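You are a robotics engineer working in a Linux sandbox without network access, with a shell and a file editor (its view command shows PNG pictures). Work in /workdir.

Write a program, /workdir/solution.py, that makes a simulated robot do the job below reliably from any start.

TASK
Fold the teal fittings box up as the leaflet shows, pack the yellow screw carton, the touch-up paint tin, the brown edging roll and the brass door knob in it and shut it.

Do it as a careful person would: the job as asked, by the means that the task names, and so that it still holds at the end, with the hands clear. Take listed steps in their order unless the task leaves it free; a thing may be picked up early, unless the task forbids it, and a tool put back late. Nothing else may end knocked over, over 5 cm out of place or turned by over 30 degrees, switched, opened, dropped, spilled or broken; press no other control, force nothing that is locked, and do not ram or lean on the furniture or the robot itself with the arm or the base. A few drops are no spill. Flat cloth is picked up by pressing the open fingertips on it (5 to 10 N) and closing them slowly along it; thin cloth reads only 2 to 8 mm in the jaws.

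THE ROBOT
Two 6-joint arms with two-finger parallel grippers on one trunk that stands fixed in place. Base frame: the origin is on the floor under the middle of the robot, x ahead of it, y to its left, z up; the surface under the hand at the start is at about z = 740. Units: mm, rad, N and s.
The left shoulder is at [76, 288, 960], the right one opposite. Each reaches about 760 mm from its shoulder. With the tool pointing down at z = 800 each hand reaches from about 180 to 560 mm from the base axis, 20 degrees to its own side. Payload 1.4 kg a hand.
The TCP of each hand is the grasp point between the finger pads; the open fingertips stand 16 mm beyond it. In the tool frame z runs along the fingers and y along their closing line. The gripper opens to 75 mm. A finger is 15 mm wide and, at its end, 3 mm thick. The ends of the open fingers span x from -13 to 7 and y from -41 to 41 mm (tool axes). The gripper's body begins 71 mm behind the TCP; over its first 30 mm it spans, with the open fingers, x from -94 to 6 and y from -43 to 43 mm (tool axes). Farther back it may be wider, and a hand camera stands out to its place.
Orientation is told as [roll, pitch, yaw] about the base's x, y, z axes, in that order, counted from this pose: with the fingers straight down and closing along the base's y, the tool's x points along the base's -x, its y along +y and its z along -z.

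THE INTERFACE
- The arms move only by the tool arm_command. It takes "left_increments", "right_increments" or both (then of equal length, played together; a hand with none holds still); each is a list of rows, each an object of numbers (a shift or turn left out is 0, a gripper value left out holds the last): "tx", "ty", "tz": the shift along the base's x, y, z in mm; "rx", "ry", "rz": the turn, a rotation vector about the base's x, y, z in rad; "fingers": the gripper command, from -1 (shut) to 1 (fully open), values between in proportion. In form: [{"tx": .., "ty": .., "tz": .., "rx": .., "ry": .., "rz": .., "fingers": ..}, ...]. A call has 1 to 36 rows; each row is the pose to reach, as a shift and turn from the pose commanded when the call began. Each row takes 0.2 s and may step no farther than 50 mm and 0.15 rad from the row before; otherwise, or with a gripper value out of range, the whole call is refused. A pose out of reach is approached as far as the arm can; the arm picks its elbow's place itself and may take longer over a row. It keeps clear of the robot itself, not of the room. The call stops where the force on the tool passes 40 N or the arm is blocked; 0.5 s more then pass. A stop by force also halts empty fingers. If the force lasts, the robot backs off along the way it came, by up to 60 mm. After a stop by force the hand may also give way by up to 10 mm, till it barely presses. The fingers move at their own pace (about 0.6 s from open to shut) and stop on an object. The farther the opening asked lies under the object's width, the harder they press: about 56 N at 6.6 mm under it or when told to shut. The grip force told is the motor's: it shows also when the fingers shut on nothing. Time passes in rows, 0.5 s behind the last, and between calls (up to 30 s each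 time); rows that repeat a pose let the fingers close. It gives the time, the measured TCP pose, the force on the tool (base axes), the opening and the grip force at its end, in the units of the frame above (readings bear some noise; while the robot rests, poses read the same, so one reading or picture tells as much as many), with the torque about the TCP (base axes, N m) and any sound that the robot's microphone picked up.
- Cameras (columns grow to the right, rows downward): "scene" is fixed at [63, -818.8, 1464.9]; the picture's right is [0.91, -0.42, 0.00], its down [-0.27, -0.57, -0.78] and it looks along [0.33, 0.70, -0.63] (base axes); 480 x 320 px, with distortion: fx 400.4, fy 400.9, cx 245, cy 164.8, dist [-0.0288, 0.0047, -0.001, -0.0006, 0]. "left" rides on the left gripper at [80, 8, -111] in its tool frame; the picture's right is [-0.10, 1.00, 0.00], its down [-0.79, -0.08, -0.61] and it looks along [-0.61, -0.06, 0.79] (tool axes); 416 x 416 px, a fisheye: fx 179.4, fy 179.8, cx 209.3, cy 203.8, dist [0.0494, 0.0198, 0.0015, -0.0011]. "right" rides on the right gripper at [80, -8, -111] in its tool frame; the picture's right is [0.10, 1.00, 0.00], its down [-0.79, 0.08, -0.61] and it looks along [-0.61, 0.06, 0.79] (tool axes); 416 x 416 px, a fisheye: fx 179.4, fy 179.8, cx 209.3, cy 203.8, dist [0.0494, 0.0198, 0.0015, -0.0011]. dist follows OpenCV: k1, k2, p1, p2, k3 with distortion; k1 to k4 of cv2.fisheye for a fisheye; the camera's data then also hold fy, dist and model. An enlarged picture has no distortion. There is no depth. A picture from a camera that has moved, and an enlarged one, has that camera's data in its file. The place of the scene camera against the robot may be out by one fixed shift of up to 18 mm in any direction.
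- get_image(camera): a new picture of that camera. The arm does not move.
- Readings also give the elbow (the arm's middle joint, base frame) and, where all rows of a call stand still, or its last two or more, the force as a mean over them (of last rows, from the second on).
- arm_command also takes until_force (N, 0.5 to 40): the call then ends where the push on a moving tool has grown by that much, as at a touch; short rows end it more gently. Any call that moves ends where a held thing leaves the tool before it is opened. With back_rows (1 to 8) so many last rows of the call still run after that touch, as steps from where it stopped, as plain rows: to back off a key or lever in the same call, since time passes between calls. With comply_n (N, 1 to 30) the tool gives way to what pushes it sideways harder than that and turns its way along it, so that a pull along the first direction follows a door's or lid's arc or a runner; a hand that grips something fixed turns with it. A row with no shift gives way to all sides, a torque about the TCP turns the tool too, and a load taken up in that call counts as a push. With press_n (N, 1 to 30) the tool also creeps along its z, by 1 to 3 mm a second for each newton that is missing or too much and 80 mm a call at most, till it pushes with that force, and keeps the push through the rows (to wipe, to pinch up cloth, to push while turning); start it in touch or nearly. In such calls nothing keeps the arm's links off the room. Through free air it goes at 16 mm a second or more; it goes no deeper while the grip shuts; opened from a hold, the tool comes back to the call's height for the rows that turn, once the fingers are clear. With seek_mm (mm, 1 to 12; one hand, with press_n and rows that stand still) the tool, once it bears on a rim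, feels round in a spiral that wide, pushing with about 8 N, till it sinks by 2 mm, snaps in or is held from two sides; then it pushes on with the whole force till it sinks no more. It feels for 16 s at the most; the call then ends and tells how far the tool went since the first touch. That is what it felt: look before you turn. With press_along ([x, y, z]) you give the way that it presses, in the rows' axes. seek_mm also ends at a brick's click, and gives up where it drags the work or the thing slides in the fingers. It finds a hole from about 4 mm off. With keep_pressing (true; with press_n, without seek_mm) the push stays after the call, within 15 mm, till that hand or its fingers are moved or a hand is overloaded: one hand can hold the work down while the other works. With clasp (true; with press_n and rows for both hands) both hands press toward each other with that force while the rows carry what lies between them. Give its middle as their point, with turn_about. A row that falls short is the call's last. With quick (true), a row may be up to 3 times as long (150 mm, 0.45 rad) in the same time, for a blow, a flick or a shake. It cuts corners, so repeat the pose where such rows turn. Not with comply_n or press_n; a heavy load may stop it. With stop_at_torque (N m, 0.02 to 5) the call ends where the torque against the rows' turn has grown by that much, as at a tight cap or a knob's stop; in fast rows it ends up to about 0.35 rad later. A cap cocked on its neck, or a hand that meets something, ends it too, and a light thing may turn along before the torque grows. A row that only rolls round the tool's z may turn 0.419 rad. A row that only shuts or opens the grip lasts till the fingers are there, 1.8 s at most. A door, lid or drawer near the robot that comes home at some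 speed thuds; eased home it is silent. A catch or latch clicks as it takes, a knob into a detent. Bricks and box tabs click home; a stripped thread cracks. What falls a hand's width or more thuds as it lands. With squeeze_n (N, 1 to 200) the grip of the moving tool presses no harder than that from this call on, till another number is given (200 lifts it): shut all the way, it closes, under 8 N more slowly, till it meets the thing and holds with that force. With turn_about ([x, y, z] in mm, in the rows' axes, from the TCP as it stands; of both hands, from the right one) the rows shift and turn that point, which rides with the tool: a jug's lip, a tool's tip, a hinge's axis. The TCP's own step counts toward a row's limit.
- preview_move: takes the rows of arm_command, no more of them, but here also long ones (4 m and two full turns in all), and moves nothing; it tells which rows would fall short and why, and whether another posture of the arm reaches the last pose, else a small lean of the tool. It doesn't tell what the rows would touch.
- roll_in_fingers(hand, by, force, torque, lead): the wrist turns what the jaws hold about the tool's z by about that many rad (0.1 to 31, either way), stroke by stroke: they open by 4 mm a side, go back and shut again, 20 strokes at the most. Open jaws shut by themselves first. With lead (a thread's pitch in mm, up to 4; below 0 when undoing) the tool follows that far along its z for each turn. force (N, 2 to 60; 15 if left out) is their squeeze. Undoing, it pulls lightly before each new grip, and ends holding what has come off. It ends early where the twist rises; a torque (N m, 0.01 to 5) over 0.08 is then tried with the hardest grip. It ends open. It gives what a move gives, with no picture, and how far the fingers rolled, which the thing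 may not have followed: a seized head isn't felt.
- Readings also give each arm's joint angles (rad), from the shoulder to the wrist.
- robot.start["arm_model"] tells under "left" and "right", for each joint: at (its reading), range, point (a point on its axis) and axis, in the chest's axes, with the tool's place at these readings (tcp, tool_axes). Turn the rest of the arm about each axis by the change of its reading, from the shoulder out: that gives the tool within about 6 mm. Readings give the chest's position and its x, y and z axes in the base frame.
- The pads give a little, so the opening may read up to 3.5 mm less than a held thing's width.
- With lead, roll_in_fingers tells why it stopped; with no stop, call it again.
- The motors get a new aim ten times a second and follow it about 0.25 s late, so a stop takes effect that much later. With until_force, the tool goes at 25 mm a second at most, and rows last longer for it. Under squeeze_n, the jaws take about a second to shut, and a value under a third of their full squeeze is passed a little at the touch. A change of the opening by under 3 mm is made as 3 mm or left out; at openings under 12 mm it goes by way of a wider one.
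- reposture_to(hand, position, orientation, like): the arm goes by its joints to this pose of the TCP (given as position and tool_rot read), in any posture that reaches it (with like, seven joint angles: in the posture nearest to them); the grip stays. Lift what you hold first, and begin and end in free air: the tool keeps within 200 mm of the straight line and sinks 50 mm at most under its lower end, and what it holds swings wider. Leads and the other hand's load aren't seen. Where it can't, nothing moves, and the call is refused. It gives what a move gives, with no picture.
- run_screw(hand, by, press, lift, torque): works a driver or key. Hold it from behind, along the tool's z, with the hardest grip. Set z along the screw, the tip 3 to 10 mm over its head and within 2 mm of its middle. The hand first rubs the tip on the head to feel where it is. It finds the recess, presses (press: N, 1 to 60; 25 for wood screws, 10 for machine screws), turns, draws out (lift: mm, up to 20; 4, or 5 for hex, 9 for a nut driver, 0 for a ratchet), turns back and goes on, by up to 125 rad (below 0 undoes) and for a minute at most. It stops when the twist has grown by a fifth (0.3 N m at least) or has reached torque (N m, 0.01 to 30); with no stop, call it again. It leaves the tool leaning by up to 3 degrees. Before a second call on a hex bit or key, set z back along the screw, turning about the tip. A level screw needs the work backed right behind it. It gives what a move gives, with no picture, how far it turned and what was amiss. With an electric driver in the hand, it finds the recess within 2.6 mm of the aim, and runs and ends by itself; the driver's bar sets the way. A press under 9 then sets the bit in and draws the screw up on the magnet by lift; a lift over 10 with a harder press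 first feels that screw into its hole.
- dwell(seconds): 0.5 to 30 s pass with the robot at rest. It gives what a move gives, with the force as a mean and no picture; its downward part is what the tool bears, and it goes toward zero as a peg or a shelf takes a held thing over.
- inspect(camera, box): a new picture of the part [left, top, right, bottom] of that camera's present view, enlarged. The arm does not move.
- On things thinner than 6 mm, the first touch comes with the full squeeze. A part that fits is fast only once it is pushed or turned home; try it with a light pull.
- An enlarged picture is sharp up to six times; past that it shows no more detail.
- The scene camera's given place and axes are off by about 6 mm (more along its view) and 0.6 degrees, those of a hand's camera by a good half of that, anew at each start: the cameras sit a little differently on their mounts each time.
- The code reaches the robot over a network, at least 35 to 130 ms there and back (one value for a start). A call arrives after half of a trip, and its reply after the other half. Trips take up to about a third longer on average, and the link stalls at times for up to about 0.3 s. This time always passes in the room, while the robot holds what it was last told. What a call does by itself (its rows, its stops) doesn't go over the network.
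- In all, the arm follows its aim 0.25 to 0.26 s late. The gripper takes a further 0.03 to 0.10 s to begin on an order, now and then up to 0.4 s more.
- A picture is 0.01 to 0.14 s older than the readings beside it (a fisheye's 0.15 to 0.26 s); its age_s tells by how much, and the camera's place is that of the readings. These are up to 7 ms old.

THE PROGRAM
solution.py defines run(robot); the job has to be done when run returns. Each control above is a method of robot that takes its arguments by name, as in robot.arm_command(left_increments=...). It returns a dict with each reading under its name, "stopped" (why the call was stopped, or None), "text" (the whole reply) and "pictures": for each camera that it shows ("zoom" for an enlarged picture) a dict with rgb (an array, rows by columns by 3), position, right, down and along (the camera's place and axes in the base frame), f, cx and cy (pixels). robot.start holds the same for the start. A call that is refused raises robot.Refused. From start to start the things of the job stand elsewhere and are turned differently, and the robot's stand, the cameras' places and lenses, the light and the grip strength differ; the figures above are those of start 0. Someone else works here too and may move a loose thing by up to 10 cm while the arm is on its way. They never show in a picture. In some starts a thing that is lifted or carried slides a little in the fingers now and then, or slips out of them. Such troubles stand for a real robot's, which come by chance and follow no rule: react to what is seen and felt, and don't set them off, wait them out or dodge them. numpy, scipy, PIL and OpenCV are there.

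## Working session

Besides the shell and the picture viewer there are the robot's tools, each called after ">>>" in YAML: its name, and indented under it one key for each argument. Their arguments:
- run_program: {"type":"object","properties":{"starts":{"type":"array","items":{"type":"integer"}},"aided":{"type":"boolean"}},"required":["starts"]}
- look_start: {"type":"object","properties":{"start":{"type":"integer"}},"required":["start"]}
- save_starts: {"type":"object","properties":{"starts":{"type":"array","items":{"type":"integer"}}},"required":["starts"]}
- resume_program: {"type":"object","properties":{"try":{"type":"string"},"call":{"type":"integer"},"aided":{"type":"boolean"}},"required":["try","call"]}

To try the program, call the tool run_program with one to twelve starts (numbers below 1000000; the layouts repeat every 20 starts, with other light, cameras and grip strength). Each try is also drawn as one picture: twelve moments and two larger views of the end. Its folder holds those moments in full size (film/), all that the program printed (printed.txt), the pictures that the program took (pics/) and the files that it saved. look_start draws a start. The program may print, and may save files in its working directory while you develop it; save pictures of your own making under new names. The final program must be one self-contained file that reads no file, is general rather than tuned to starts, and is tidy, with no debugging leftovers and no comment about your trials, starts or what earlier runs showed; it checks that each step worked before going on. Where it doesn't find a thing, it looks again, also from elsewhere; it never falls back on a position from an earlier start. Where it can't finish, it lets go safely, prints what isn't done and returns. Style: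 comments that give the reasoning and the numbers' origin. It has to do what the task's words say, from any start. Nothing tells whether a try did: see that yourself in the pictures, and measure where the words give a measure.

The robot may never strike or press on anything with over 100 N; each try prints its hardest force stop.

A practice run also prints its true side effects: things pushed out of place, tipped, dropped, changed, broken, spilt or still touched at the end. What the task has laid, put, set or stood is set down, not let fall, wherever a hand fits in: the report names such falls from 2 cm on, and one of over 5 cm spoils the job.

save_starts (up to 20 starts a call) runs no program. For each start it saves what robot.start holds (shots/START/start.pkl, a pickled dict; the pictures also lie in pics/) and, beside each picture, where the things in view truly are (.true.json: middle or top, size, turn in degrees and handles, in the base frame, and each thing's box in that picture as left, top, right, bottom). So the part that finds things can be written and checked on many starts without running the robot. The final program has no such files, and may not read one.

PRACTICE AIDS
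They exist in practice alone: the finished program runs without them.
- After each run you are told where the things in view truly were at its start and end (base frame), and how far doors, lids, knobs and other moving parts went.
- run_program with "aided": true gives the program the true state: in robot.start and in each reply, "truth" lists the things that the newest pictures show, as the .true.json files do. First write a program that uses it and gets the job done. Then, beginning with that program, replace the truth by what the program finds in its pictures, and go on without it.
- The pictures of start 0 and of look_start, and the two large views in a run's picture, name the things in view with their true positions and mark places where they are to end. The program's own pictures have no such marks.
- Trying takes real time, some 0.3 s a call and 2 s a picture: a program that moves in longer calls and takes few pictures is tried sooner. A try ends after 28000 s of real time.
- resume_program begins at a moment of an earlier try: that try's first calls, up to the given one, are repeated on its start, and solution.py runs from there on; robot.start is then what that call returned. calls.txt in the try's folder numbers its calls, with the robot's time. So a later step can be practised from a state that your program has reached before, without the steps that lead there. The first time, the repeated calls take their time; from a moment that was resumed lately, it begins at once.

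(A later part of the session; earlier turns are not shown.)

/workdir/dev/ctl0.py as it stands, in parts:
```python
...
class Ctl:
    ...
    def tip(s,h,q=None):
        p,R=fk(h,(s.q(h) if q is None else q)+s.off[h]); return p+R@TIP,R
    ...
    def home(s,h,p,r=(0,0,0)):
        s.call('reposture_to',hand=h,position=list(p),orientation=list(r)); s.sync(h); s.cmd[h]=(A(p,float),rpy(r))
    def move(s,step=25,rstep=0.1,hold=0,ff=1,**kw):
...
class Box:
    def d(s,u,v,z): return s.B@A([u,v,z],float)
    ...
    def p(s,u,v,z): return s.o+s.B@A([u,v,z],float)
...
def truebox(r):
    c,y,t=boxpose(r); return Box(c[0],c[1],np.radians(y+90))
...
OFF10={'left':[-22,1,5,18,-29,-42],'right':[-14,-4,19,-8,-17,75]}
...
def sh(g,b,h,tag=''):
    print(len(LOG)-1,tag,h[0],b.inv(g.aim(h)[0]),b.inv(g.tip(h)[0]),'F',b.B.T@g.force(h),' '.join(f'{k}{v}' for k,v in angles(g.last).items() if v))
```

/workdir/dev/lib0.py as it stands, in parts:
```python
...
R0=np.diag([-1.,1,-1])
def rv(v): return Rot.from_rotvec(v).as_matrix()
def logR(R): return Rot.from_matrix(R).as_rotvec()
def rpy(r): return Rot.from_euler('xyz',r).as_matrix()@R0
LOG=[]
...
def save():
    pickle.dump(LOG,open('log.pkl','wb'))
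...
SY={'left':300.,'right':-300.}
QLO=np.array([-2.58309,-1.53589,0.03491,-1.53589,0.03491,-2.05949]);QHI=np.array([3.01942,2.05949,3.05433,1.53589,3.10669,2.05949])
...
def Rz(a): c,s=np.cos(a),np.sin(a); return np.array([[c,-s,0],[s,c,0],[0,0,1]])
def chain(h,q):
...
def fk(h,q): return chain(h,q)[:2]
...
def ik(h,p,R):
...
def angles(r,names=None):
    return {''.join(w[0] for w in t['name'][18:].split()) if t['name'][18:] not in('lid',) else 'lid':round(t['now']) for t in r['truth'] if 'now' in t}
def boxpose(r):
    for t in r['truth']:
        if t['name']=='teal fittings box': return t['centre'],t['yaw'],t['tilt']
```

>>> run_program:
  starts: [10]
  aided: true

```text
start 10: the program ran to its end; ended at 93 s after 48 calls; force stops 0; side effects: none; picture: runs/015_start10/film.png
truly, at the start (base frame, mm): teal fittings box middle [431.0, -42.0, 741.0], turned -97.0 degrees; yellow screw carton middle [265.0, 130.0, 752.0], turned -71.0 degrees; teal fittings box inside top [432.0, -42.0, 743.0], turned -97.0 degrees; touch-up paint tin middle [520.0, 223.0, 755.0], turned 151.0 degrees; brown edging roll middle [305.0, -261.0, 751.0], turned -140.0 degrees; brass door knob middle [456.0, -322.0, 753.0], turned -138.0 degrees; teal fittings box left front ear middle [345.0, 91.0, 742.0], turned to 0.0 degrees (shut 90.0, open 0.0); teal fittings box right front ear middle [314.0, -149.0, 741.0], turned to -0.0 degrees (shut 90.0, open 0.0); teal fittings box right side middle [415.0, -162.0, 741.0], turned to 0.0 degrees (shut 90.0, open 0.0); teal fittings box wall top middle [304.0, -26.0, 741.0], turned to -0.0 degrees (shut 90.0, open 0.0); teal fittings box inner wall middle [277.0, -22.0, 741.0], turned to -0.0 degrees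 (shut 90.0, open 0.0); teal fittings box front wall middle [331.0, -29.0, 741.0], turned to -0.0 degrees (shut 90.0, open 0.0); teal fittings box left side middle [446.0, 78.0, 741.0], turned to 0.0 degrees (shut 90.0, open 0.0); teal fittings box right back ear middle [515.0, -174.0, 742.0], turned to 0.0 degrees (shut 90.0, open 0.0); teal fittings box left back ear middle [545.0, 65.0, 741.0], turned to 0.0 degrees (shut 90.0, open 0.0); teal fittings box back wall middle [531.0, -55.0, 741.0], turned to -0.0 degrees (shut 90.0, open 0.0)
truly, at the end (base frame, mm): teal fittings box middle [422.0, -40.0, 741.0], turned -97.0 degrees; yellow screw carton middle [265.0, 130.0, 752.0], turned -71.0 degrees; teal fittings box inside top [424.0, -41.0, 743.0], turned -97.0 degrees; touch-up paint tin middle [520.0, 223.0, 755.0], turned 151.0 degrees; brown edging roll middle [305.0, -261.0, 751.0], turned -140.0 degrees; brass door knob middle [456.0, -322.0, 753.0], turned -138.0 degrees; teal fittings box left side middle [438.0, 79.0, 742.0], turned to 0.7 degrees (shut 90.0, open 0.0); teal fittings box back wall middle [522.0, -53.0, 742.0], turned to 0.0 degrees (shut 90.0, open 0.0); teal fittings box front wall middle [322.0, -27.0, 742.0], turned to 0.0 degrees (shut 90.0, open 0.0); teal fittings box left front ear middle [336.0, 92.0, 742.0], turned to -0.0 degrees (shut 90.0, open 0.0); teal fittings box right side middle [407.0, -160.0, 743.0], turned to 4.2 degrees (shut 90.0, open 0.0); teal fittings box left back ear middle [537.0, 66.0, 742.0], turned to 0.1 degrees (shut 90.0, open 0.0); teal fittings box wall top middle [295.0, -24.0, 742.0], turned to -0.0 degrees (shut 90.0, open 0.0); teal fittings box right back ear middle [506.0, -173.0,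 743.0], turned to 0.1 degrees (shut 90.0, open 0.0); teal fittings box right front ear middle [305.0, -147.0, 743.0], turned to 0.0 degrees (shut 90.0, open 0.0); teal fittings box inner wall middle [269.0, -21.0, 742.0], turned to -0.0 degrees (shut 90.0, open 0.0)
truly, parts that move: teal fittings box left front ear turns from 90 (shut) to 0 (open) degrees: 0 at the start, 0 to 0 on the way, -0 at the end; teal fittings box right front ear turns from 90 (shut) to 0 (open) degrees: -0 at the start, -0 to -0 on the way, 0 at the end; teal fittings box right side turns from 90 (shut) to 0 (open) degrees: 0 at the start, 0 to 4.2 on the way, 4.2 at the end; teal fittings box wall top turns from 90 (shut) to 0 (open) degrees: -0 at the start, -0 to -0 on the way, -0 at the end; teal fittings box inner wall turns from 90 (shut) to 0 (open) degrees: -0 at the start, -0 to -0 on the way, -0 at the end; teal fittings box front wall turns from 90 (shut) to 0 (open) degrees: -0 at the start, -0 to -0 on the way, 0 at the end; teal fittings box left side turns from 90 (shut) to 0 (open) degrees: 0 at the start, 0 to 6.7 on the way, 0.7 at the end; teal fittings box right back ear turns from 90 (shut) to 0 (open) degrees: 0 at the start, 0 to 0.1 on the way, 0.1 at the end
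4 -160.2   28.8] F [-0.3 -0.4  2.3] rs1
([431.0, -42.0, 741.0], -97.0, 0)
10 table r [   0. -155.   -2.] [  -4.2 -157.2   -2.6] F [ 0.6  0.3 -7.1] rs1
11 9 r [  -0. -146.   -2.] [  -5.9 -142.4   -2.2] F [  1.9   9.2 -15.3] 
13 25 r [   0. -143.   22.] [  -7.8 -109.8   27.9] F [1.  2.2 2. ] 
14 free r [   0. -160.   30.] [  -1.7 -159.8   29.6] F [ 0.  -0.2  0.8] 
([431.0, -42.0, 741.0], -97.0, 0)
15 table r [   0. -155.   -2.] [  -3.5 -156.2   -2.5] F [ 0.6  0.3 -7.2] 
16 7 r [  -0. -146.   -2.] [  -3.1 -142.9   -2. ] F [  0.6   6.6 -11.2] 
18 25 r [   0. -143.   22.] [  -4.8 -117.5   30.2] F [-0.   0.3  3.1] rs1
19 free r [  -0. -160.   30.] [  -0.3 -160.1   29.4] F [ 0.3  0.4 -1.1] rs1
([431.0, -42.0, 741.0], -97.0, 0)
20 table r [   0. -155.   -2.] [  -3.4 -156.2   -2.4] F [ 0.4  0.1 -6.9] rs1
21 13 r [  -0. -146.   -2.] [  -5.5 -141.1   -1.9] F [  1.5  12.6 -13.7] 
23 12 r [   0. -143.   22.] [ -9.2 -96.4  31.9] F [1.3 3.7 2.4] rs4
24 free r [   0. -160.   30.] [  -1.6 -159.4   29.6] F [ 0.1 -0.2  0.5] rs4
([431.0, -42.0, 741.0], -97.0, 0)
28 table l [  0.4 116.2  -6. ] [ -4.1 118.1   5.5] F [  3.   -1.  -12.7] rs4
29 4 l [  0.4 107.2  -6. ] [ -4.8 114.4   5.7] F [  3.6  -6.2 -18.3] rs4
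31 25 l [  0.4 104.2  18. ] [-8.2 90.9 13.3] F [ 1.4 -1.8 -1.3] rs4
32 free l [  0.4 121.2  26. ] [ -0.7 121.2  24. ] F [0.1 0.  0.3] rs4
([426.0, -39.0, 741.0], -97.0, 0)
33 table l [  0.4 116.2  -6. ] [ -1.7 115.8   5.6] F [  2.6  -0.7 -12.7] rs4
34 9 l [  0.4 107.2  -6. ] [-5.1 69.1  2.2] F [  2.   -4.2 -13.7] rs4
   !! ['left hand out of reach, approached as far as the arm can: row 1 (row 1: the arm would meet the other arm; short by 9.0 mm and 0.017 rad)']
36 25 l [  0.4 104.2  18. ] [-8.7 58.7  8.9] F [-0.8 -0.4  4.9] rs4
37 free l [  0.4 121.2  26. ] [ -3.5 122.1  13.9] F [-0.9  0.3  4.5] rs4
([426.0, -39.0, 741.0], -97.0, 0)
38 table l [ -0.2 116.1   0. ] [ -6.1 118.4   0.3] F [ 1.8 -0.9 -9.8] rs4
39 7 l [ -0.2 107.1   0. ] [ -7.6 108.5   0.1] F [  2.2  -7.9 -14.7] rs4
41 12 l [ -0.2 104.1  24. ] [ -6.4 104.1   9. ] F [-1.2 -5.9  4.9] ls6 rs4
42 free l [ -0.2 121.1  32. ] [ -4.  123.6  20.6] F [-1.4  0.5  5.6] rs4
([427.0, -39.0, 741.0], -97.0, 0)
43 table l [  0. 155.  -2.] [ -2.9 156.4  -1.3] F [ 1.  -0.3 -8.4] rs4
44 7 l [  0. 146.  -2.] [ -3.7 151.3  -1.3] F [  1.7  -8.1 -14.1] rs4
46 25 l [ -0. 143.  22.] [ -3.7 144.3   8.3] F [-1.5 -6.8  4. ] ls7 rs4
47 free l [ -0. 160.  30.] [ -3.5 163.   19.1] F [-1.3 -0.3  5. ] ls1 rs4
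([427.0, -39.0, 741.0], -97.0, 0)
```

```bash
cd /workdir; cat > dev/e5.py <<'E'
def run(robot):
    g=Ctl(robot,OFF10); b=truebox(robot.start)
    try:
        g.home('left',[330,150,900]); g.home('right',[330,-250,900])
        h,o,m='right','left',-1
        RH=b.R(0,15,30*m)
        g.move(**{o:[(b.p(0,30,60),RH,-1)],h:[(b.p(0,130*m,60),b.R(0,12,0),1)]})
        g.move(**{o:[(b.p(0,30,10),RH,None),(b.p(0,30,3),RH,None,b.d(0,3*m,-18))]},step=8)
        RR=b.R(0,12,8); off=RR[:,1]*37.5
        def go(*W,**k):
            g.move(**{h:[(b.p(0,m*w[0],w[1])+off,RR,1,b.d(0,-m*w[2],w[3]) if len(w)>2 else (0,0,0)) for w in W]},**k)
        for F in(8,):
            go((151,25),(150,0),(150,-2,0,-7),step=8); sh(g,b,h,'table')
            go((150,-2,0,-3),(143,-2,3,-3),(143,-2,F,-3),(143,-2,F,-11),step=3); sh(g,b,h,F)
            for z in(0,4,8,12,16,20,25):
                go((144-z*z/100,z,F,0),step=3); sh(g,b,h,z)
                if z>4 and angles(g.last).get('rs',0)<4: break
            go((160,30),step=12); sh(g,b,h,'free')
        g.move(**{h:[(b.p(0,200*m,90),b.R(0,12,0),-1)],o:[(b.p(0,30,70),RH,None)]},step=15)
        b=truebox(g.last); h='left'
        for sq,N in((12,18),(22,28)):
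            def pose(roll,w,z=0):
                R=b.R(0,12,roll); return b.p(0,74,3+z)+R[:,1]*w/2,R
            g.move(left=[(*pose(-2.3,75,20),1),(*pose(-2.3,75,2),1),(*pose(-2.3,75),1,b.d(0,0,-N*0.7))],step=8); sh(g,b,h,'down')
            g.move(left=[(*pose(-2.3,75),-1,b.d(0,0,-N))],hold=6,squeeze_n=sq); sh(g,b,h,g.last['left_gripper_width'])
            for roll in(3,8,12,16,20,25,30):
                w=g.last['left_gripper_width']
                if w<40: break
                g.move(left=[(*pose(roll,w),None,b.d(0,0,-N))],rstep=0.04); sh(g,b,h,f'{roll} {np.degrees(logR(g.tip(h)[1]@b.R(0,12,0).T)@b.d(1,0,0)):.1f} w{g.last["left_gripper_width"]}')
            g.move(left=[(*pose(roll,w,5),1),(*pose(0,w,40),1)]); sh(g,b,h,'free'); print(boxpose(g.last)); b=truebox(g.last)
    finally: save()
E
cat dev/lib0.py dev/ctl0.py dev/e5.py > solution.py; python3 dev/dry.py 10
```

```text
dry ok 31 calls 39 s
```

>>> run_program:
  starts: [10]
  aided: true

```text
start 10: the program ran to its end; ended at 62 s after 32 calls; force stops 0; side effects: none; picture: runs/016_start10/film.png
truly, at the start (base frame, mm): teal fittings box middle [431.0, -42.0, 741.0], turned -97.0 degrees; yellow screw carton middle [265.0, 130.0, 752.0], turned -71.0 degrees; teal fittings box inside top [432.0, -42.0, 743.0], turned -97.0 degrees; touch-up paint tin middle [520.0, 223.0, 755.0], turned 151.0 degrees; brown edging roll middle [305.0, -261.0, 751.0], turned -140.0 degrees; brass door knob middle [456.0, -322.0, 753.0], turned -138.0 degrees; teal fittings box left front ear middle [345.0, 91.0, 742.0], turned to 0.0 degrees (shut 90.0, open 0.0); teal fittings box right front ear middle [314.0, -149.0, 741.0], turned to -0.0 degrees (shut 90.0, open 0.0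); teal fittings box right side middle [415.0, -162.0, 741.0], turned to 0.0 degrees (shut 90.0, open 0.0); teal fittings box wall top middle [304.0, -26.0, 741.0], turned to -0.0 degrees (shut 90.0, open 0.0); teal fittings box inner wall middle [277.0, -22.0, 741.0], turned to -0.0 degrees (shut 90.0, open 0.0); teal fittings box front wall middle [331.0, -29.0, 741.0], turned to -0.0 degrees (shut 90.0, open 0.0); teal fittings box left side middle [446.0, 78.0, 741.0], turned to 0.0 degrees (shut 90.0, open 0.0); teal fittings box right back ear middle [515.0, -174.0, 742.0], turned to 0.0 degrees (shut 90.0, open 0.0); teal fittings box left back ear middle [545.0, 65.0, 741.0], turned to 0.0 degrees (shut 90.0, open 0.0); teal fittings box back wall middle [531.0, -55.0, 741.0], turned to -0.0 degrees (shut 90.0, open 0.0)
truly, at the end (base frame, mm): teal fittings box middle [429.0, -70.0, 741.0], turned -91.0 degrees; yellow screw carton middle [265.0, 130.0, 752.0], turned -71.0 degrees; teal fittings box inside top [431.0, -70.0, 743.0], turned -91.0 degrees; brown edging roll middle [305.0, -261.0, 751.0], turned -140.0 degrees; brass door knob middle [456.0, -322.0, 753.0], turned -138.0 degrees; teal fittings box left side middle [430.0, 50.0, 749.0], turned to 17.1 degrees (shut 90.0, open 0.0); teal fittings box left back ear middle [531.0, 48.0, 749.0], turned to 0.1 degrees (shut 90.0, open 0.0); teal fittings box left front ear middle [328.0, 51.0, 749.0], turned to 0.0 degrees (shut 90.0, open 0.0); teal fittings box right side middle [428.0, -191.0, 742.0], turned to 0.0 degrees (shut 90.0, open 0.0); teal fittings box right front ear middle [325.0, -189.0, 742.0], turned to 0.1 degrees (shut 90.0, open 0.0); teal fittings box back wall middle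 [530.0, -71.0, 742.0], turned to 0.0 degrees (shut 90.0, open 0.0); teal fittings box front wall middle [328.0, -69.0, 742.0], turned to 0.0 degrees (shut 90.0, open 0.0); teal fittings box right back ear middle [528.0, -192.0, 742.0], turned to 0.0 degrees (shut 90.0, open 0.0); teal fittings box wall top middle [301.0, -68.0, 742.0], turned to 0.0 degrees (shut 90.0, open 0.0); teal fittings box inner wall middle [274.0, -68.0, 742.0], turned to 0.0 degrees (shut 90.0, open 0.0); teal fittings box left lid wing middle [630.0, 38.0, 742.0], turned to 0.0 degrees (shut 90.0, open 0.0)
truly, parts that move: teal fittings box left front ear turns from 90 (shut) to 0 (open) degrees: 0 at the start, 0 to 0 on the way, 0 at the end; teal fittings box right front ear turns from 90 (shut) to 0 (open) degrees: -0 at the start, -0 to 0.1 on the way, 0.1 at the end; teal fittings box right side turns from 90 (shut) to 0 (open) degrees: 0 at the start, 0 to 9.9 on the way, 0 at the end; teal fittings box wall top turns from 90 (shut) to 0 (open) degrees: -0 at the start, -0 to -0 on the way, 0 at the end; teal fittings box inner wall turns from 90 (shut) to 0 (open) degrees: -0 at the start, -0 to -0 on the way, 0 at the end; teal fittings box front wall turns from 90 (shut) to 0 (open) degrees: -0 at the start, -0 to 0.1 on the way, 0 at the end; teal fittings box left side turns from 90 (shut) to 0 (open) degrees: 0 at the start, 0 to 43.4 on the way, 17.1 at the end; teal fittings box right back ear turns from 90 (shut) to 0 (open) degrees: 0 at the start, 0 to 0 on the way, 0 at the end
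5 table r [  -0.5 -112.9    3.2] [  -3.2 -114.9    2.9] F [ 0.6  0.4 -7.5] 
6 8 r [  -0.5 -105.9    3.2] [  -5.9 -103.1    3.2] F [  1.1   7.6 -11.5] 
7 0 r [  -0.5 -106.9    5.2] [  -4.6 -103.1    5.2] F [ 1.   7.5 -0.4] 
8 4 r [  -0.5 -106.7    9.2] [  -4.6 -103.1    7.9] F [ 0.9  7.4 -0.1] rs3
9 8 r [  -0.5 -106.2   13.2] [  -4.5 -102.5   11.8] F [0.5 7.1 1. ] rs8
10 12 r [  -0.5 -105.4   17.2] [  -4.5 -102.2   13.6] F [-0.1  6.8  2.5] rs10
11 16 r [  -0.5 -104.3   21.2] [ -5.5 -70.4  31. ] F [0.9 1.5 1.2] 
12 free r [  -0.5 -122.9   35.2] [  -3.1 -120.8   34.3] F [ 0.5 -0.3 -0.7] 
14 down l [  0.2 111.5   1.5] [ -2.4 112.9  -0.2] F [  0.2  -0.1 -12.3] 
15 63.6 l [  0.2 111.5   1.5] [ -3.6 114.5  -1.1] F [  0.3  -0.4 -17.9] 
16 3 2.7 w62.6 l [ -0.2 105.8   4.7] [ -3.9 113.5   2.1] F [  0.2  -1.4 -17.4] ls6
17 8 7.7 w62.2 l [ -0.5 105.    7.3] [ -3.9 112.5   5.1] F [  0.1  -1.5 -16.2] ls13
18 12 11.2 w61.9 l [ -0.7 104.4   9.4] [ -4.1 111.5   7.4] F [  0.   -1.7 -14.9] ls18
19 16 15.3 w59.2 l [ -0.9 103.8  11.5] [ -4.3 111.2   9.4] F [ -0.2  -1.9 -13.6] ls23
20 20 19.3 w43.9 l [ -1.1 101.8  13. ] [ -4.9 104.8   9.4] F [  0.1  -1.  -15.5] ls6
21 25 24.2 w19.7 l [-1.  93.9 12.2] [-5.5 96.   6.6] F [ -0.1  -0.9 -14.6] ls6
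22 free l [ 0.  83.8 43. ] [-1.3 84.4 42.4] F [ 0.1 -0.   0.3] ls6
([425.0, -51.0, 742.0], -95.0, 0)
23 down l [  0.2 111.5   1.5] [ -4.3 113.   -1.2] F [  0.2  -0.  -19. ] ls6
24 60.9 l [  0.2 111.5   1.5] [ -9.3 117.7  -6.8] F [ -0.2  -0.3 -26.1] ls6
25 3 2.8 w59.5 l [ -0.2 104.4   4.6] [ -8.3 116.   -1.2] F [  0.1  -2.  -27.6] ls12
26 8 7.9 w59.2 l [ -0.4 103.5   7.1] [ -8.2 114.3   2.1] F [  0.2  -1.9 -26.5] ls19
27 12 11.9 w58.1 l [ -0.6 103.    9.1] [ -8.2 113.4   3.9] F [  0.2  -2.  -25.7] ls25
28 16 16.7 w54.4 l [ -0.8 101.9  10.9] [ -7.7 113.7   6.7] F [  0.4  -2.2 -26.3] ls30
29 20 22.1 w45.6 l [-1.  99.6 12.2] [ -7.6 118.    7.8] F [  0.3  -3.2 -25.4] ls32
30 25 28.0 w44.5 l [-1.  94.7 12.6] [ -7.1 115.9  10.4] F [  0.5  -3.7 -25.6] ls38
31 30 33.1 w43.2 l [-1.2 93.3 14. ] [ -6.6 114.9  12.7] F [  0.9  -4.3 -26.2] ls43
32 free l [-0.  96.3 43. ] [-0.8 97.4 41.6] F [-0.  -0.1  0.5] ls17
([429.0, -70.0, 741.0], -91.0, 0)
```

```bash
cd /workdir
cat > dev/ctl1.py <<'E'
A=np.array; rad=np.radians; deg=np.degrees
FRIC=A([3.8,16,9.5,11.5,9.5,8])/1000
TIP=A([0,0,16.]);KP=A([80,80,80,20,10,10.]);UP=A([0,0,1.]);ZERO=np.zeros(3)
OTHER={'left':'right','right':'left'}
def tipjac(h,q):
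    p,R,P,X=chain(h,q); p=p+R@TIP
    return A([np.cross(a,p-o) for o,a in zip(P,X)]).T/1000
def unit(v): return A(v,float)/np.linalg.norm(v)
class Way:
    def __init__(s,p,R,w=None,F=ZERO): s.p,s.R,s.w,s.F=A(p,float),R,w,A(F,float)
class Ctl:
    def __init__(s,robot,off):
        s.r=robot; s.last=robot.start; s.off={h:A(o)/1000 for h,o in off.items()}
        s.cmd={};s.F={};s.des={};s.dir={};s.bias={};s.scene=None;s.w={};s.check=True;s.n=0
        for h in SY: s.sync(h); s.w[h]=s.last[h+'_gripper_width']
        LOG.append(('start',{},dict(robot.start),None))
    def state(s): return pickle.dumps((s.cmd,s.F,s.des,s.dir,s.bias,s.w,s.off))
    def q(s,h): return ik(h,A(s.last[h+'_position']),rpy(s.last[h+'_tool_rot']))
    def sync(s,h):
        s.des[h]=s.q(h); s.cmd[h]=fk(h,s.des[h]); s.dir[h]=np.zeros(6); s.bias[h]=np.zeros(6); s.F[h]=np.zeros(3)
    def call(s,name,**kw):
        r=getattr(s.r,name)(**kw); s.n+=1
        if 'left_position' in r: s.last=r
        LOG.append((name,kw,r,s.state()))
        return r
    def width(s,h): return s.last[h+'_gripper_width']
    def tip(s,h,q=None):
        p,R=fk(h,(s.q(h) if q is None else q)+s.off[h]); return p+R@TIP,R
    def aim(s,h): return s.tip(h,s.des[h])
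    def home(s,h,p,r=(0,0,0)):
        s.call('reposture_to',hand=h,position=list(p),orientation=list(r)); s.sync(h); s.cmd[h]=(A(p,float),rpy(r))
    def move(s,W,step=25,rstep=0.1,hold=0,**kw):
        hs=list(W); W={h:[w] if isinstance(w,Way) else w for h,w in W.items()}
        rows={h:[] for h in hs}; prev={h:s.aim(h) for h in hs}
        for i in range(max(len(w) for w in W.values())):
            T={h:W[h][min(i,len(W[h])-1)] for h in hs}
            n=max(1,*[int(np.ceil(x-1e-6)) for h,t in T.items() for x in(np.linalg.norm(t.F-s.F[h])/4,np.linalg.norm(t.p-prev[h][0])/step,np.linalg.norm(logR(t.R@prev[h][1].T))/rstep)])
            for h,t in T.items():
                w=logR(t.R@prev[h][1].T)
                for k in range(1,n+1):
                    Rk=rv(w*k/n)@prev[h][1]; pk=prev[h][0]+(t.p-prev[h][0])*k/n
                    q=ik(h,pk-Rk@TIP,Rk)
                    if q is None or min((q-s.off[h]-QLO).min(),(QHI-q+s.off[h]).min())<0.02: raise Exception(f'reach {h} {pk} {q}')
                    q=q-s.off[h]
                    s.dir[h]=np.clip(s.dir[h]+(q-s.des[h])/0.0015,-1,1); s.des[h]=q
                    Fk=s.F[h]+(t.F-s.F[h])*k/n
                    f=None if t.w is None else (s.w[h]+(t.w-s.w[h])*k/n if t.w>0 else 0)/37.5-1
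                    rows[h].append((*fk(h,q+FRIC*s.dir[h]+s.bias[h]+tipjac(h,q).T@Fk/KP),f))
                prev[h]=(t.p,t.R); s.F[h]=t.F
                if t.w is not None: s.w[h]=t.w
        for h in hs: rows[h]+=[rows[h][-1]]*hold
        return s.send(rows,**kw)
    def send(s,rows,**kw):
        hs=list(rows)
        for a in range(0,len(rows[hs[0]]),36):
            args={}
            for h in hs:
                L=[]
                for p,R,f in rows[h][a:a+36]:
                    row=dict(zip(('tx','ty','tz','rx','ry','rz'),map(float,[*(p-s.cmd[h][0]),*logR(R@s.cmd[h][1].T)])))
                    if f is not None: row['fingers']=float(np.clip(f,-1,1))
                    L.append(row)
                args[h+'_increments']=L; s.cmd[h]=(p,R)
            r=s.call('arm_command',**args,**kw)
            odd=[l for l in r['text'].split('\n') if l and not l.startswith(('stops so far','t:','left_','right_','chest','left joints','right joints'))]
            if odd: print('   !!',s.n,[o[:170] for o in odd])
            if r['stopped'] or 'out of reach' in r['text']: raise Exception('stopped')
        return r
    def settle(s,h,tol=1.0,n=3):
        for _ in range(n):
            e=s.des[h]-s.q(h)
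            if np.linalg.norm(s.tip(h)[0]-s.aim(h)[0])<tol: break
            qc=ik(h,*s.cmd[h]); want=np.where(abs(e)>0.001,np.sign(e),s.dir[h])
            qc=qc+np.where(abs(e)>0.001,e,0)+FRIC*(want-s.dir[h])*0.85
            s.dir[h]=want; s.bias[h]=np.clip(qc-s.des[h]-FRIC*want,-0.02,0.02)
            s.send({h:[(*fk(h,qc),None)]})
    def force(s,h,known=1):
        q=s.q(h); e=ik(h,*s.cmd[h])-q-known*FRIC*s.dir[h]; J=tipjac(h,q); w=1/(FRIC*KP+0.03)
        return np.linalg.lstsq(J.T*w[:,None],KP*e*w,rcond=None)[0]
class Box:
    def __init__(s,x,y,a): s.o=A([x,y,740.]); s.a=a; s.B=Rz(a)
    def d(s,u,v,z): return s.B@A([u,v,z],float)
    def p(s,u,v,z): return s.o+s.B@A([u,v,z],float)
    def inv(s,p): return s.B.T@(p-s.o)
def truebox(r):
    c,y,t=boxpose(r); return Box(c[0],c[1],np.radians(y+90))
OFF10={'left':[-22,1,5,18,-29,-42],'right':[-14,-4,19,-8,-17,75]}
def sh(g,h,tag=''):
    b=g.b
    print(g.n,tag,h[0],b.inv(g.aim(h)[0]),b.inv(g.tip(h)[0]),'F',b.B.T@g.force(h),'w%.0f'%g.width(h),' '.join(f'{k}{v}' for k,v in angles(g.last).items() if v))
def grip(h,p,e,tilt=0,roll=0):
    """fingers down, closing along e; tilt (deg) about the closing line, away from the arm's foot; roll: tips toward +e"""
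    t=np.cross(UP,e); t*=np.sign(t@(p-[60,SY[h],0]))
    x=-t; R=np.c_[x,np.cross(-UP,x),-UP]
    return rv(np.cross(e,UP)*rad(roll))@rv(np.cross(t,UP)*rad(tilt))@R
def look(g,cam='scene'):
    g.call('get_image',camera=cam); g.b=truebox(g.last); return g.b
def resume(robot,run,call):
    g=Ctl(robot,OFF10); L=pickle.load(open(f'/workdir/runs/{run}/log.pkl','rb'))
    g.cmd,g.F,g.des,g.dir,g.bias,g.w,g.off=pickle.loads(L[call-pickle.load(open(f'/workdir/runs/{run}/n0.pkl','rb'))][3]); g.n=call
    return g
def begin(robot,run=None,call=0):
    g=resume(robot,run,call) if run else Ctl(robot,OFF10)
    pickle.dump(call,open('n0.pkl','wb')); g.b=truebox(robot.start) if not run else look(g)
    return g
E
cat > dev/prim.py <<'E'
def park(g,*hs):
    W={}
    for h in hs:
        p,R=g.aim(h); m=1 if h=='left' else -1
        W[h]=[Way([*p[:2],max(p[2],815)],R),Way([330,290*m,840],R0)]
    g.move(W,step=35,rstep=0.11)
def hold(g,h,p,R,N=16,F=ZERO):
    p0,Ra=g.aim(h)
    g.move({h:[Way([*p0[:2],max(p0[2],815)],Ra),Way([*p[:2],815],R,0)]},step=35,rstep=0.11)
    g.move({h:[Way(p+UP*12,R),Way(p,R),Way(p,R,None,F-UP*N)]},step=15)
def release(g,h,dz=70):
    p,R=g.tip(h); p0,Ra=g.aim(h)
    g.move({h:[Way(p,Ra),Way(p+UP*dz,Ra)]},step=20)
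def drag(g,to):
    b=g.b; W={};pts={}
    for h,m in(('left',1),('right',-1)):
        pts[h]=(0,120*m,3); p=b.p(*pts[h]); W[h]=grip(h,p,A([0,1.,0]),12,-12*m)
    g.move({h:Way(b.p(*pts[h])+UP*60,W[h],0) for h in SY},step=35)
    g.move({h:[Way(b.p(*pts[h])+UP*10,W[h]),Way(b.p(*pts[h]),W[h]),Way(b.p(*pts[h]),W[h],None,-UP*9)] for h in SY},step=15)
    at={h:b.inv(g.tip(h)[0]) for h in SY}
    for h in SY: at[h][2]=3
    mid=[Box(*(b.o+(to.o-b.o)*t)[:2],b.a+(to.a-b.a)*t) for t in(0.33,0.67,1)]
    g.move({h:[Way(c.p(*at[h]),W[h],None,-UP*9+2.5*unit(to.p(*at[h])-b.p(*at[h]))) for c in mid] for h in SY},step=10)
    for h in SY: sh(g,h,'drag')
    g.move({h:[Way(g.tip(h)[0],W[h]),Way(g.tip(h)[0]+UP*60,W[h])] for h in SY},step=20)
    print(boxpose(g.last),[to.inv(g.tip(h)[0])-at[h] for h in SY]); g.b=truebox(g.last)
def pinch_lift(g,h,hinge,e,L,rolls,tilt=0,N=19,sq=15):
    d1=75-L-7; f1=hinge-e*d1+UP*(3+4*np.sin(rad(tilt)))
    def at(roll,w,dz=0,F=ZERO,open=None):
        R=grip(h,hinge,e,tilt,roll); y=R[:,1]*np.sign(R[:,1]@e)
        return Way(f1+y*w/2+UP*dz,R,open,F)
    p0,Ra=g.aim(h)
    g.move({h:[Way([*p0[:2],max(p0[2],800)],Ra),at(-2.3,75,60,open=75),at(-2.3,75,12)]},step=30); g.settle(h,1.5)
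    g.move({h:[at(-2.3,75),at(-2.3,75,0,-UP*N*0.7)]},step=6); sh(g,h,'down')
    g.move({h:at(-2.3,68,0,-UP*N,open=0)},hold=5,squeeze_n=sq); sh(g,h,'shut')
    for roll in rolls:
        w=g.width(h)
        g.move({h:at(roll,w-1,0,-UP*N)},rstep=0.06); sh(g,h,roll)
    p,R=g.tip(h)
    g.move({h:[Way(p+UP*6,R,75),Way(p+UP*6,R,75),Way(p+UP*55,grip(h,hinge,e,tilt,0))]},squeeze_n=200); sh(g,h,'free')
    g.b=truebox(g.last)
def sweep(g,h,hinge,e,L,end,tilt=0,lean=35,wait=0,probe=()):
    r=L-12
    def at(t,rr=r):
        a=rad(t); n=e*np.sin(a)-UP*np.cos(a)
        return Way(hinge+UP*1.5+rr*(e*np.cos(a)+UP*np.sin(a))+4*n,grip(h,hinge,e,tilt,-np.interp(t,[60,150],[lean,10])),0)
    R=at(0).R; p0,Ra=g.aim(h); z=UP*(6+4*np.sin(rad(tilt)))
    g.move({h:[Way([*p0[:2],max(p0[2],800)],Ra),Way(hinge+e*(L+14)+UP*55,R,0),Way(hinge+e*(L+10)+z,R)]},step=25); g.settle(h,1.5)
    g.move({h:Way(hinge+e*(L-6)+z,R)},step=8); sh(g,h,'under')
    t=20
    for t1 in(*probe,end):
        g.move({h:[at(x) for x in np.linspace(t,t1,int(abs(t1-t)/10)+1)]},step=9); sh(g,h,t1); t=t1
    if wait: g.call('dwell',seconds=wait); sh(g,h,'held')
    g.move({h:[at(x) for x in np.linspace(end,60,7)]+[Way(at(60).p+UP*40+e*10,at(60).R)]},step=14); sh(g,h,'free')
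def side(g,m):
    h='left' if m>0 else 'right'; o=OTHER[h]; key=h[0]+'s'
    for k in range(4):
        a=angles(g.last).get(key,0)
        if a>=14: break
        pinch_lift(g,h,g.b.p(0,96.5*m,0),g.b.d(0,m,0),48,(10,18) if a<3 else (12,24,34))
    b=g.b; e=b.d(0,m,0); p=b.p(0,-40*m,3)
    hold(g,o,p,grip(o,p,e,10,25))
    sweep(g,h,b.p(0,96.5*m,0),e,48,160,probe=(45,90,130),wait=5)
    release(g,o); park(g,h,o); g.b=truebox(g.last); print(boxpose(g.last))
E
cat > dev/e6.py <<'E'
def run(robot):
    try:
        g=begin(robot)
        g.home('left',[330,200,900]); g.home('right',[330,-250,900])
        drag(g,Box(425,-30,0)); park(g,'left')
        side(g,-1); side(g,1)
    finally: save()
E
cat > dev/mk.sh <<'E'
cd /workdir; cat dev/lib0.py dev/ctl1.py dev/prim.py dev/$1.py > solution.py
E
sh dev/mk.sh e6; python3 dev/dry.py 10
```

```text
dry ok 109 calls 110 s
```

>>> run_program:
  starts: [10]
  aided: true

```text
start 10: the program crashed; ended at 37 s after 22 calls; force stops 0; side effects: spares right side is still touched; picture: runs/017_start10/film.png
truly, at the start (base frame, mm): teal fittings box middle [431.0, -42.0, 741.0], turned -97.0 degrees; yellow screw carton middle [265.0, 130.0, 752.0], turned -71.0 degrees; teal fittings box inside top [432.0, -42.0, 743.0], turned -97.0 degrees; touch-up paint tin middle [520.0, 223.0, 755.0], turned 151.0 degrees; brown edging roll middle [305.0, -261.0, 751.0], turned -140.0 degrees; brass door knob middle [456.0, -322.0, 753.0], turned -138.0 degrees; teal fittings box left front ear middle [345.0, 91.0, 742.0], turned to 0.0 degrees (shut 90.0, open 0.0); teal fittings box right front ear middle [314.0, -149.0, 741.0], turned to -0.0 degrees (shut 90.0, open 0.0); teal fittings box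 right side middle [415.0, -162.0, 741.0], turned to 0.0 degrees (shut 90.0, open 0.0); teal fittings box wall top middle [304.0, -26.0, 741.0], turned to -0.0 degrees (shut 90.0, open 0.0); teal fittings box inner wall middle [277.0, -22.0, 741.0], turned to -0.0 degrees (shut 90.0, open 0.0); teal fittings box front wall middle [331.0, -29.0, 741.0], turned to -0.0 degrees (shut 90.0, open 0.0); teal fittings box left side middle [446.0, 78.0, 741.0], turned to 0.0 degrees (shut 90.0, open 0.0); teal fittings box right back ear middle [515.0, -174.0, 742.0], turned to 0.0 degrees (shut 90.0, open 0.0); teal fittings box left back ear middle [545.0, 65.0, 741.0], turned to 0.0 degrees (shut 90.0, open 0.0); teal fittings box back wall middle [531.0, -55.0, 741.0], turned to -0.0 degrees (shut 90.0, open 0.0)
truly, at the end (base frame, mm): teal fittings box middle [428.0, -35.0, 741.0], turned -96.0 degrees; yellow screw carton middle [265.0, 130.0, 752.0], turned -71.0 degrees; teal fittings box inside top [430.0, -35.0, 743.0], turned -96.0 degrees; touch-up paint tin middle [520.0, 223.0, 755.0], turned 151.0 degrees; brown edging roll middle [305.0, -261.0, 751.0], turned -140.0 degrees; brass door knob middle [456.0, -322.0, 753.0], turned -138.0 degrees; teal fittings box right side middle [416.0, -149.0, 757.0], turned to 40.3 degrees (shut 90.0, open 0.0); teal fittings box right back ear middle [515.0, -160.0, 757.0], turned to 0.2 degrees (shut 90.0, open 0.0); teal fittings box right front ear middle [314.0, -138.0, 757.0], turned to 0.1 degrees (shut 90.0, open 0.0); teal fittings box back wall middle [529.0, -46.0, 741.0], turned to 0.1 degrees (shut 90.0, open 0.0); teal fittings box front wall middle [328.0, -24.0, 742.0], turned to 0.2 degrees (shut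 90.0, open 0.0); teal fittings box wall top middle [301.0, -21.0, 742.0], turned to -0.0 degrees (shut 90.0, open 0.0); teal fittings box inner wall middle [274.0, -18.0, 742.0], turned to -0.0 degrees (shut 90.0, open 0.0); teal fittings box right lid wing middle [614.0, -167.0, 742.0], turned to 0.1 degrees (shut 90.0, open 0.0); teal fittings box left front ear middle [340.0, 96.0, 742.0], turned to 0.0 degrees (shut 90.0, open 0.0); teal fittings box lid middle [623.0, -57.0, 742.0], turned to -0.1 degrees (shut 90.0, open 0.0)
truly, parts that move: teal fittings box left front ear turns from 90 (shut) to 0 (open) degrees: 0 at the start, 0 to 0.1 on the way, 0 at the end; teal fittings box right front ear turns from 90 (shut) to 0 (open) degrees: -0 at the start, -0 to 0.1 on the way, 0.1 at the end; teal fittings box right side turns from 90 (shut) to 0 (open) degrees: 0 at the start, 0 to 40.3 on the way, 40.3 at the end; teal fittings box wall top turns from 90 (shut) to 0 (open) degrees: -0 at the start, -0 to -0 on the way, -0 at the end; teal fittings box inner wall turns from 90 (shut) to 0 (open) degrees: -0 at the start, -0 to -0 on the way, -0 at the end; teal fittings box front wall turns from 90 (shut) to 0 (open) degrees: -0 at the start, -0 to 0.2 on the way, 0.2 at the end; teal fittings box left side turns from 90 (shut) to 0 (open) degrees: 0 at the start, 0 to 0.1 on the way, 0.1 at the end; teal fittings box right back ear turns from 90 (shut) to 0 (open) degrees: 0 at the start, 0 to 0.2 on the way, 0.2 at the end
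5 drag l [-24.4 130.6   3. ] [-10.1 126.1   2.7] F [-7.1  3.7 -2.9] w0 
5 drag r [   2.7 -108.9    3. ] [  -3.4 -116.9    0.3] F [  2.9   4.1 -11.9] w0 
([428.0, -39.0, 742.0], -96.0, 0) [array([13.2, -5.2, 61.8]), array([-6.6, -8.3, 56.7])]
9 down r [  -0.  -114.     1.5] [  -3.6 -115.9   -2.4] F [  0.1  -0.1 -11.2] w75 
10 shut r [  -0.  -110.5    1.6] [  -4.2 -113.5   -2.7] F [  0.1   0.4 -19.4] w64 
11 10 r [  -0.  -107.7    8.5] [  -3.9 -111.7    4.4] F [  0.1   0.9 -18.2] w63 rs16
12 18 r [   0.  -106.1   12.6] [  -3.8 -105.8    7. ] F [  0.2   0.2 -17.2] w46 rs7
13 free r [  -3.8 -105.8   62. ] [  -3.7 -105.2   61. ] F [ 0.2 -0.  -0.9] w75 rs7
18 down r [  -0.  -114.     1.5] [  -1.7 -114.2   -2.2] F [-0.2 -0.6 -9.9] w75 rs7
19 shut r [  -0.  -110.5    1.6] [  -2.8 -112.8   -2.6] F [ -0.    0.1 -18.3] w65 rs7
20 12 r [  -0.  -107.6    9.6] [  -2.2 -112.2    5.7] F [  0.    1.  -17.2] w60 rs26
21 24 r [  -0.  -103.5   15. ] [  -3.1 -111.9   10.5] F [  0.4   2.1 -15.4] w44 rs29
22 34 r [  0.  -94.1  14.9] [  -2.7 -108.3   14.5] F [  1.    3.8 -16.3] w43 rs40
Traceback (most recent call last):
  File "solution.py", line 285, in run
    side(g,-1); side(g,1)
    ~~~~^^^^^^
  File "solution.py", line 275, in side
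    pinch_lift(g,h,g.b.p(0,96.5*m,0),g.b.d(0,m,0),48,(10,18) if a<3 else (12,24,34))
    ~~~~~~~~~~^^^^^^^^^^^^^^^^^^^^^^^^^^^^^^^^^^^^^^^^^^^^^^^^^^^^^^^^^^^^^^^^^^^^^^
  File "solution.py", line 255, in pinch_lift
    g.move({h:[Way(p+UP*6,R,75),Way(p+UP*6,R,75),Way(p+UP*55,grip(h,hinge,e,tilt,0))]},squeeze_n=200); sh(g,h,'free')
    ~~~~~~^^^^^^^^^^^^^^^^^^^^^^^^^^^^^^^^^^^^^^^^^^^^^^^^^^^^^^^^^^^^^^^^^^^^^^^^^^^^^^^^^^^^^^^^^^^
  File "solution.py", line 153, in move
    if q is None or min((q-s.off[h]-QLO).min(),(QHI-q+s.off[h]).min())<0.02: raise Exception(f'reach {h} {pk} {q}')
                                                                             ^^^^^^^^^^^^^^^^^^^^^^^^^^^^^^^^^^^^^^
Exception: reach right [ 416.5 -138.1  757.1] [0.6 1.3 0.8 1.5 2.  0.8]
```

```bash
cd /workdir; cut -c1-130 $(ls -d runs/* | tail -1)/printed.txt | head -24
```

```text
5 drag l [-24.4 130.6   3. ] [-10.1 126.1   2.7] F [-7.1  3.7 -2.9] w0 
5 drag r [   2.7 -108.9    3. ] [  -3.4 -116.9    0.3] F [  2.9   4.1 -11.9] w0 
([428.0, -39.0, 742.0], -96.0, 0) [array([13.2, -5.2, 61.8]), array([-6.6, -8.3, 56.7])]
9 down r [  -0.  -114.     1.5] [  -3.6 -115.9   -2.4] F [  0.1  -0.1 -11.2] w75 
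10 shut r [  -0.  -110.5    1.6] [  -4.2 -113.5   -2.7] F [  0.1   0.4 -19.4] w64 
11 10 r [  -0.  -107.7    8.5] [  -3.9 -111.7    4.4] F [  0.1   0.9 -18.2] w63 rs16
12 18 r [   0.  -106.1   12.6] [  -3.8 -105.8    7. ] F [  0.2   0.2 -17.2] w46 rs7
13 free r [  -3.8 -105.8   62. ] [  -3.7 -105.2   61. ] F [ 0.2 -0.  -0.9] w75 rs7
18 down r [  -0.  -114.     1.5] [  -1.7 -114.2   -2.2] F [-0.2 -0.6 -9.9] w75 rs7
19 shut r [  -0.  -110.5    1.6] [  -2.8 -112.8   -2.6] F [ -0.    0.1 -18.3] w65 rs7
20 12 r [  -0.  -107.6    9.6] [  -2.2 -112.2    5.7] F [  0.    1.  -17.2] w60 rs26
21 24 r [  -0.  -103.5   15. ] [  -3.1 -111.9   10.5] F [  0.4   2.1 -15.4] w44 rs29
22 34 r [  0.  -94.1  14.9] [  -2.7 -108.3   14.5] F [  1.    3.8 -16.3] w43 rs40
Traceback (most recent call last):
  File "solution.py", line 285, in run
    side(g,-1); side(g,1)
    ~~~~^^^^^^
  File "solution.py", line 275, in side
    pinch_lift(g,h,g.b.p(0,96.5*m,0),g.b.d(0,m,0),48,(10,18) if a<3 else (12,24,34))
    ~~~~~~~~~~^^^^^^^^^^^^^^^^^^^^^^^^^^^^^^^^^^^^^^^^^^^^^^^^^^^^^^^^^^^^^^^^^^^^^^
```

```bash
cd /workdir; python3 - <<'E'
import re
s=open('dev/prim.py').read()
a=s.index('def drag');b=s.index('def pinch_lift')
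s=s[:a]+'''def drag(g,to,N=7):
    b=g.b; W={};pts={}
    for h,m in(('left',1),('right',-1)):
        pts[h]=(0,120*m,3); p=b.p(*pts[h]); W[h]=grip(h,p,A([0,1.,0]),12,-12*m)
    g.move({h:Way(b.p(*pts[h])+UP*60,W[h],0) for h in SY},step=35)
    g.move({h:[Way(b.p(*pts[h])+UP*10,W[h]),Way(b.p(*pts[h]),W[h]),Way(b.p(*pts[h]),W[h],None,-UP*N)] for h in SY},step=15)
    at={h:b.inv(g.tip(h)[0]) for h in SY}
    for k in range(10):
        P={h:g.tip(h)[0] for h in SY}; E={h:(to.p(*at[h])-P[h])*[1,1,0] for h in SY}; far=max(np.linalg.norm(e) for e in E.values())
        if far<5: break
        if k==0: pull={h:2. for h in SY}
        else:
            for h in SY: pull[h]+=np.clip(0.15*((g.aim(h)[0]-P[h])@unit(E[h])),-2,2)
        g.move({h:Way(P[h]+E[h]*min(1,25/far),W[h],None,-UP*N+pull[h]*E[h]/max(np.linalg.norm(E[h]),8)) for h in SY},step=7)
        c=truebox(g.last); print(g.n,boxpose(g.last),[(c.inv(g.tip(h)[0])-at[h],round(pull[h],1),g.force(h)) for h in SY])
    g.move({h:[Way(g.tip(h)[0],W[h]),Way(g.tip(h)[0]+UP*60,W[h])] for h in SY},step=20)
    print(boxpose(g.last)); g.b=truebox(g.last)
'''+s[b:]
s=s.replace("48,(10,18) if a<3 else (12,24,34))","48,(10,17) if a<3 else (12,22,30),tilt=15,sq=13)")
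open('dev/prim.py','w').write(s)
E
cat > dev/e6.py <<'E'
def run(robot):
    try:
        g=begin(robot)
        g.home('left',[330,200,900]); g.home('right',[330,-250,900])
        drag(g,Box(440,-40,-0.4)); drag(g,Box(410,-45,0)); park(g,'left')
        side(g,-1); side(g,1)
    finally: save()
E
sh dev/mk.sh e6; python3 dev/dry.py 10 2>&1 | tail -3
```

```text
dry ok 123 calls 150 s
```

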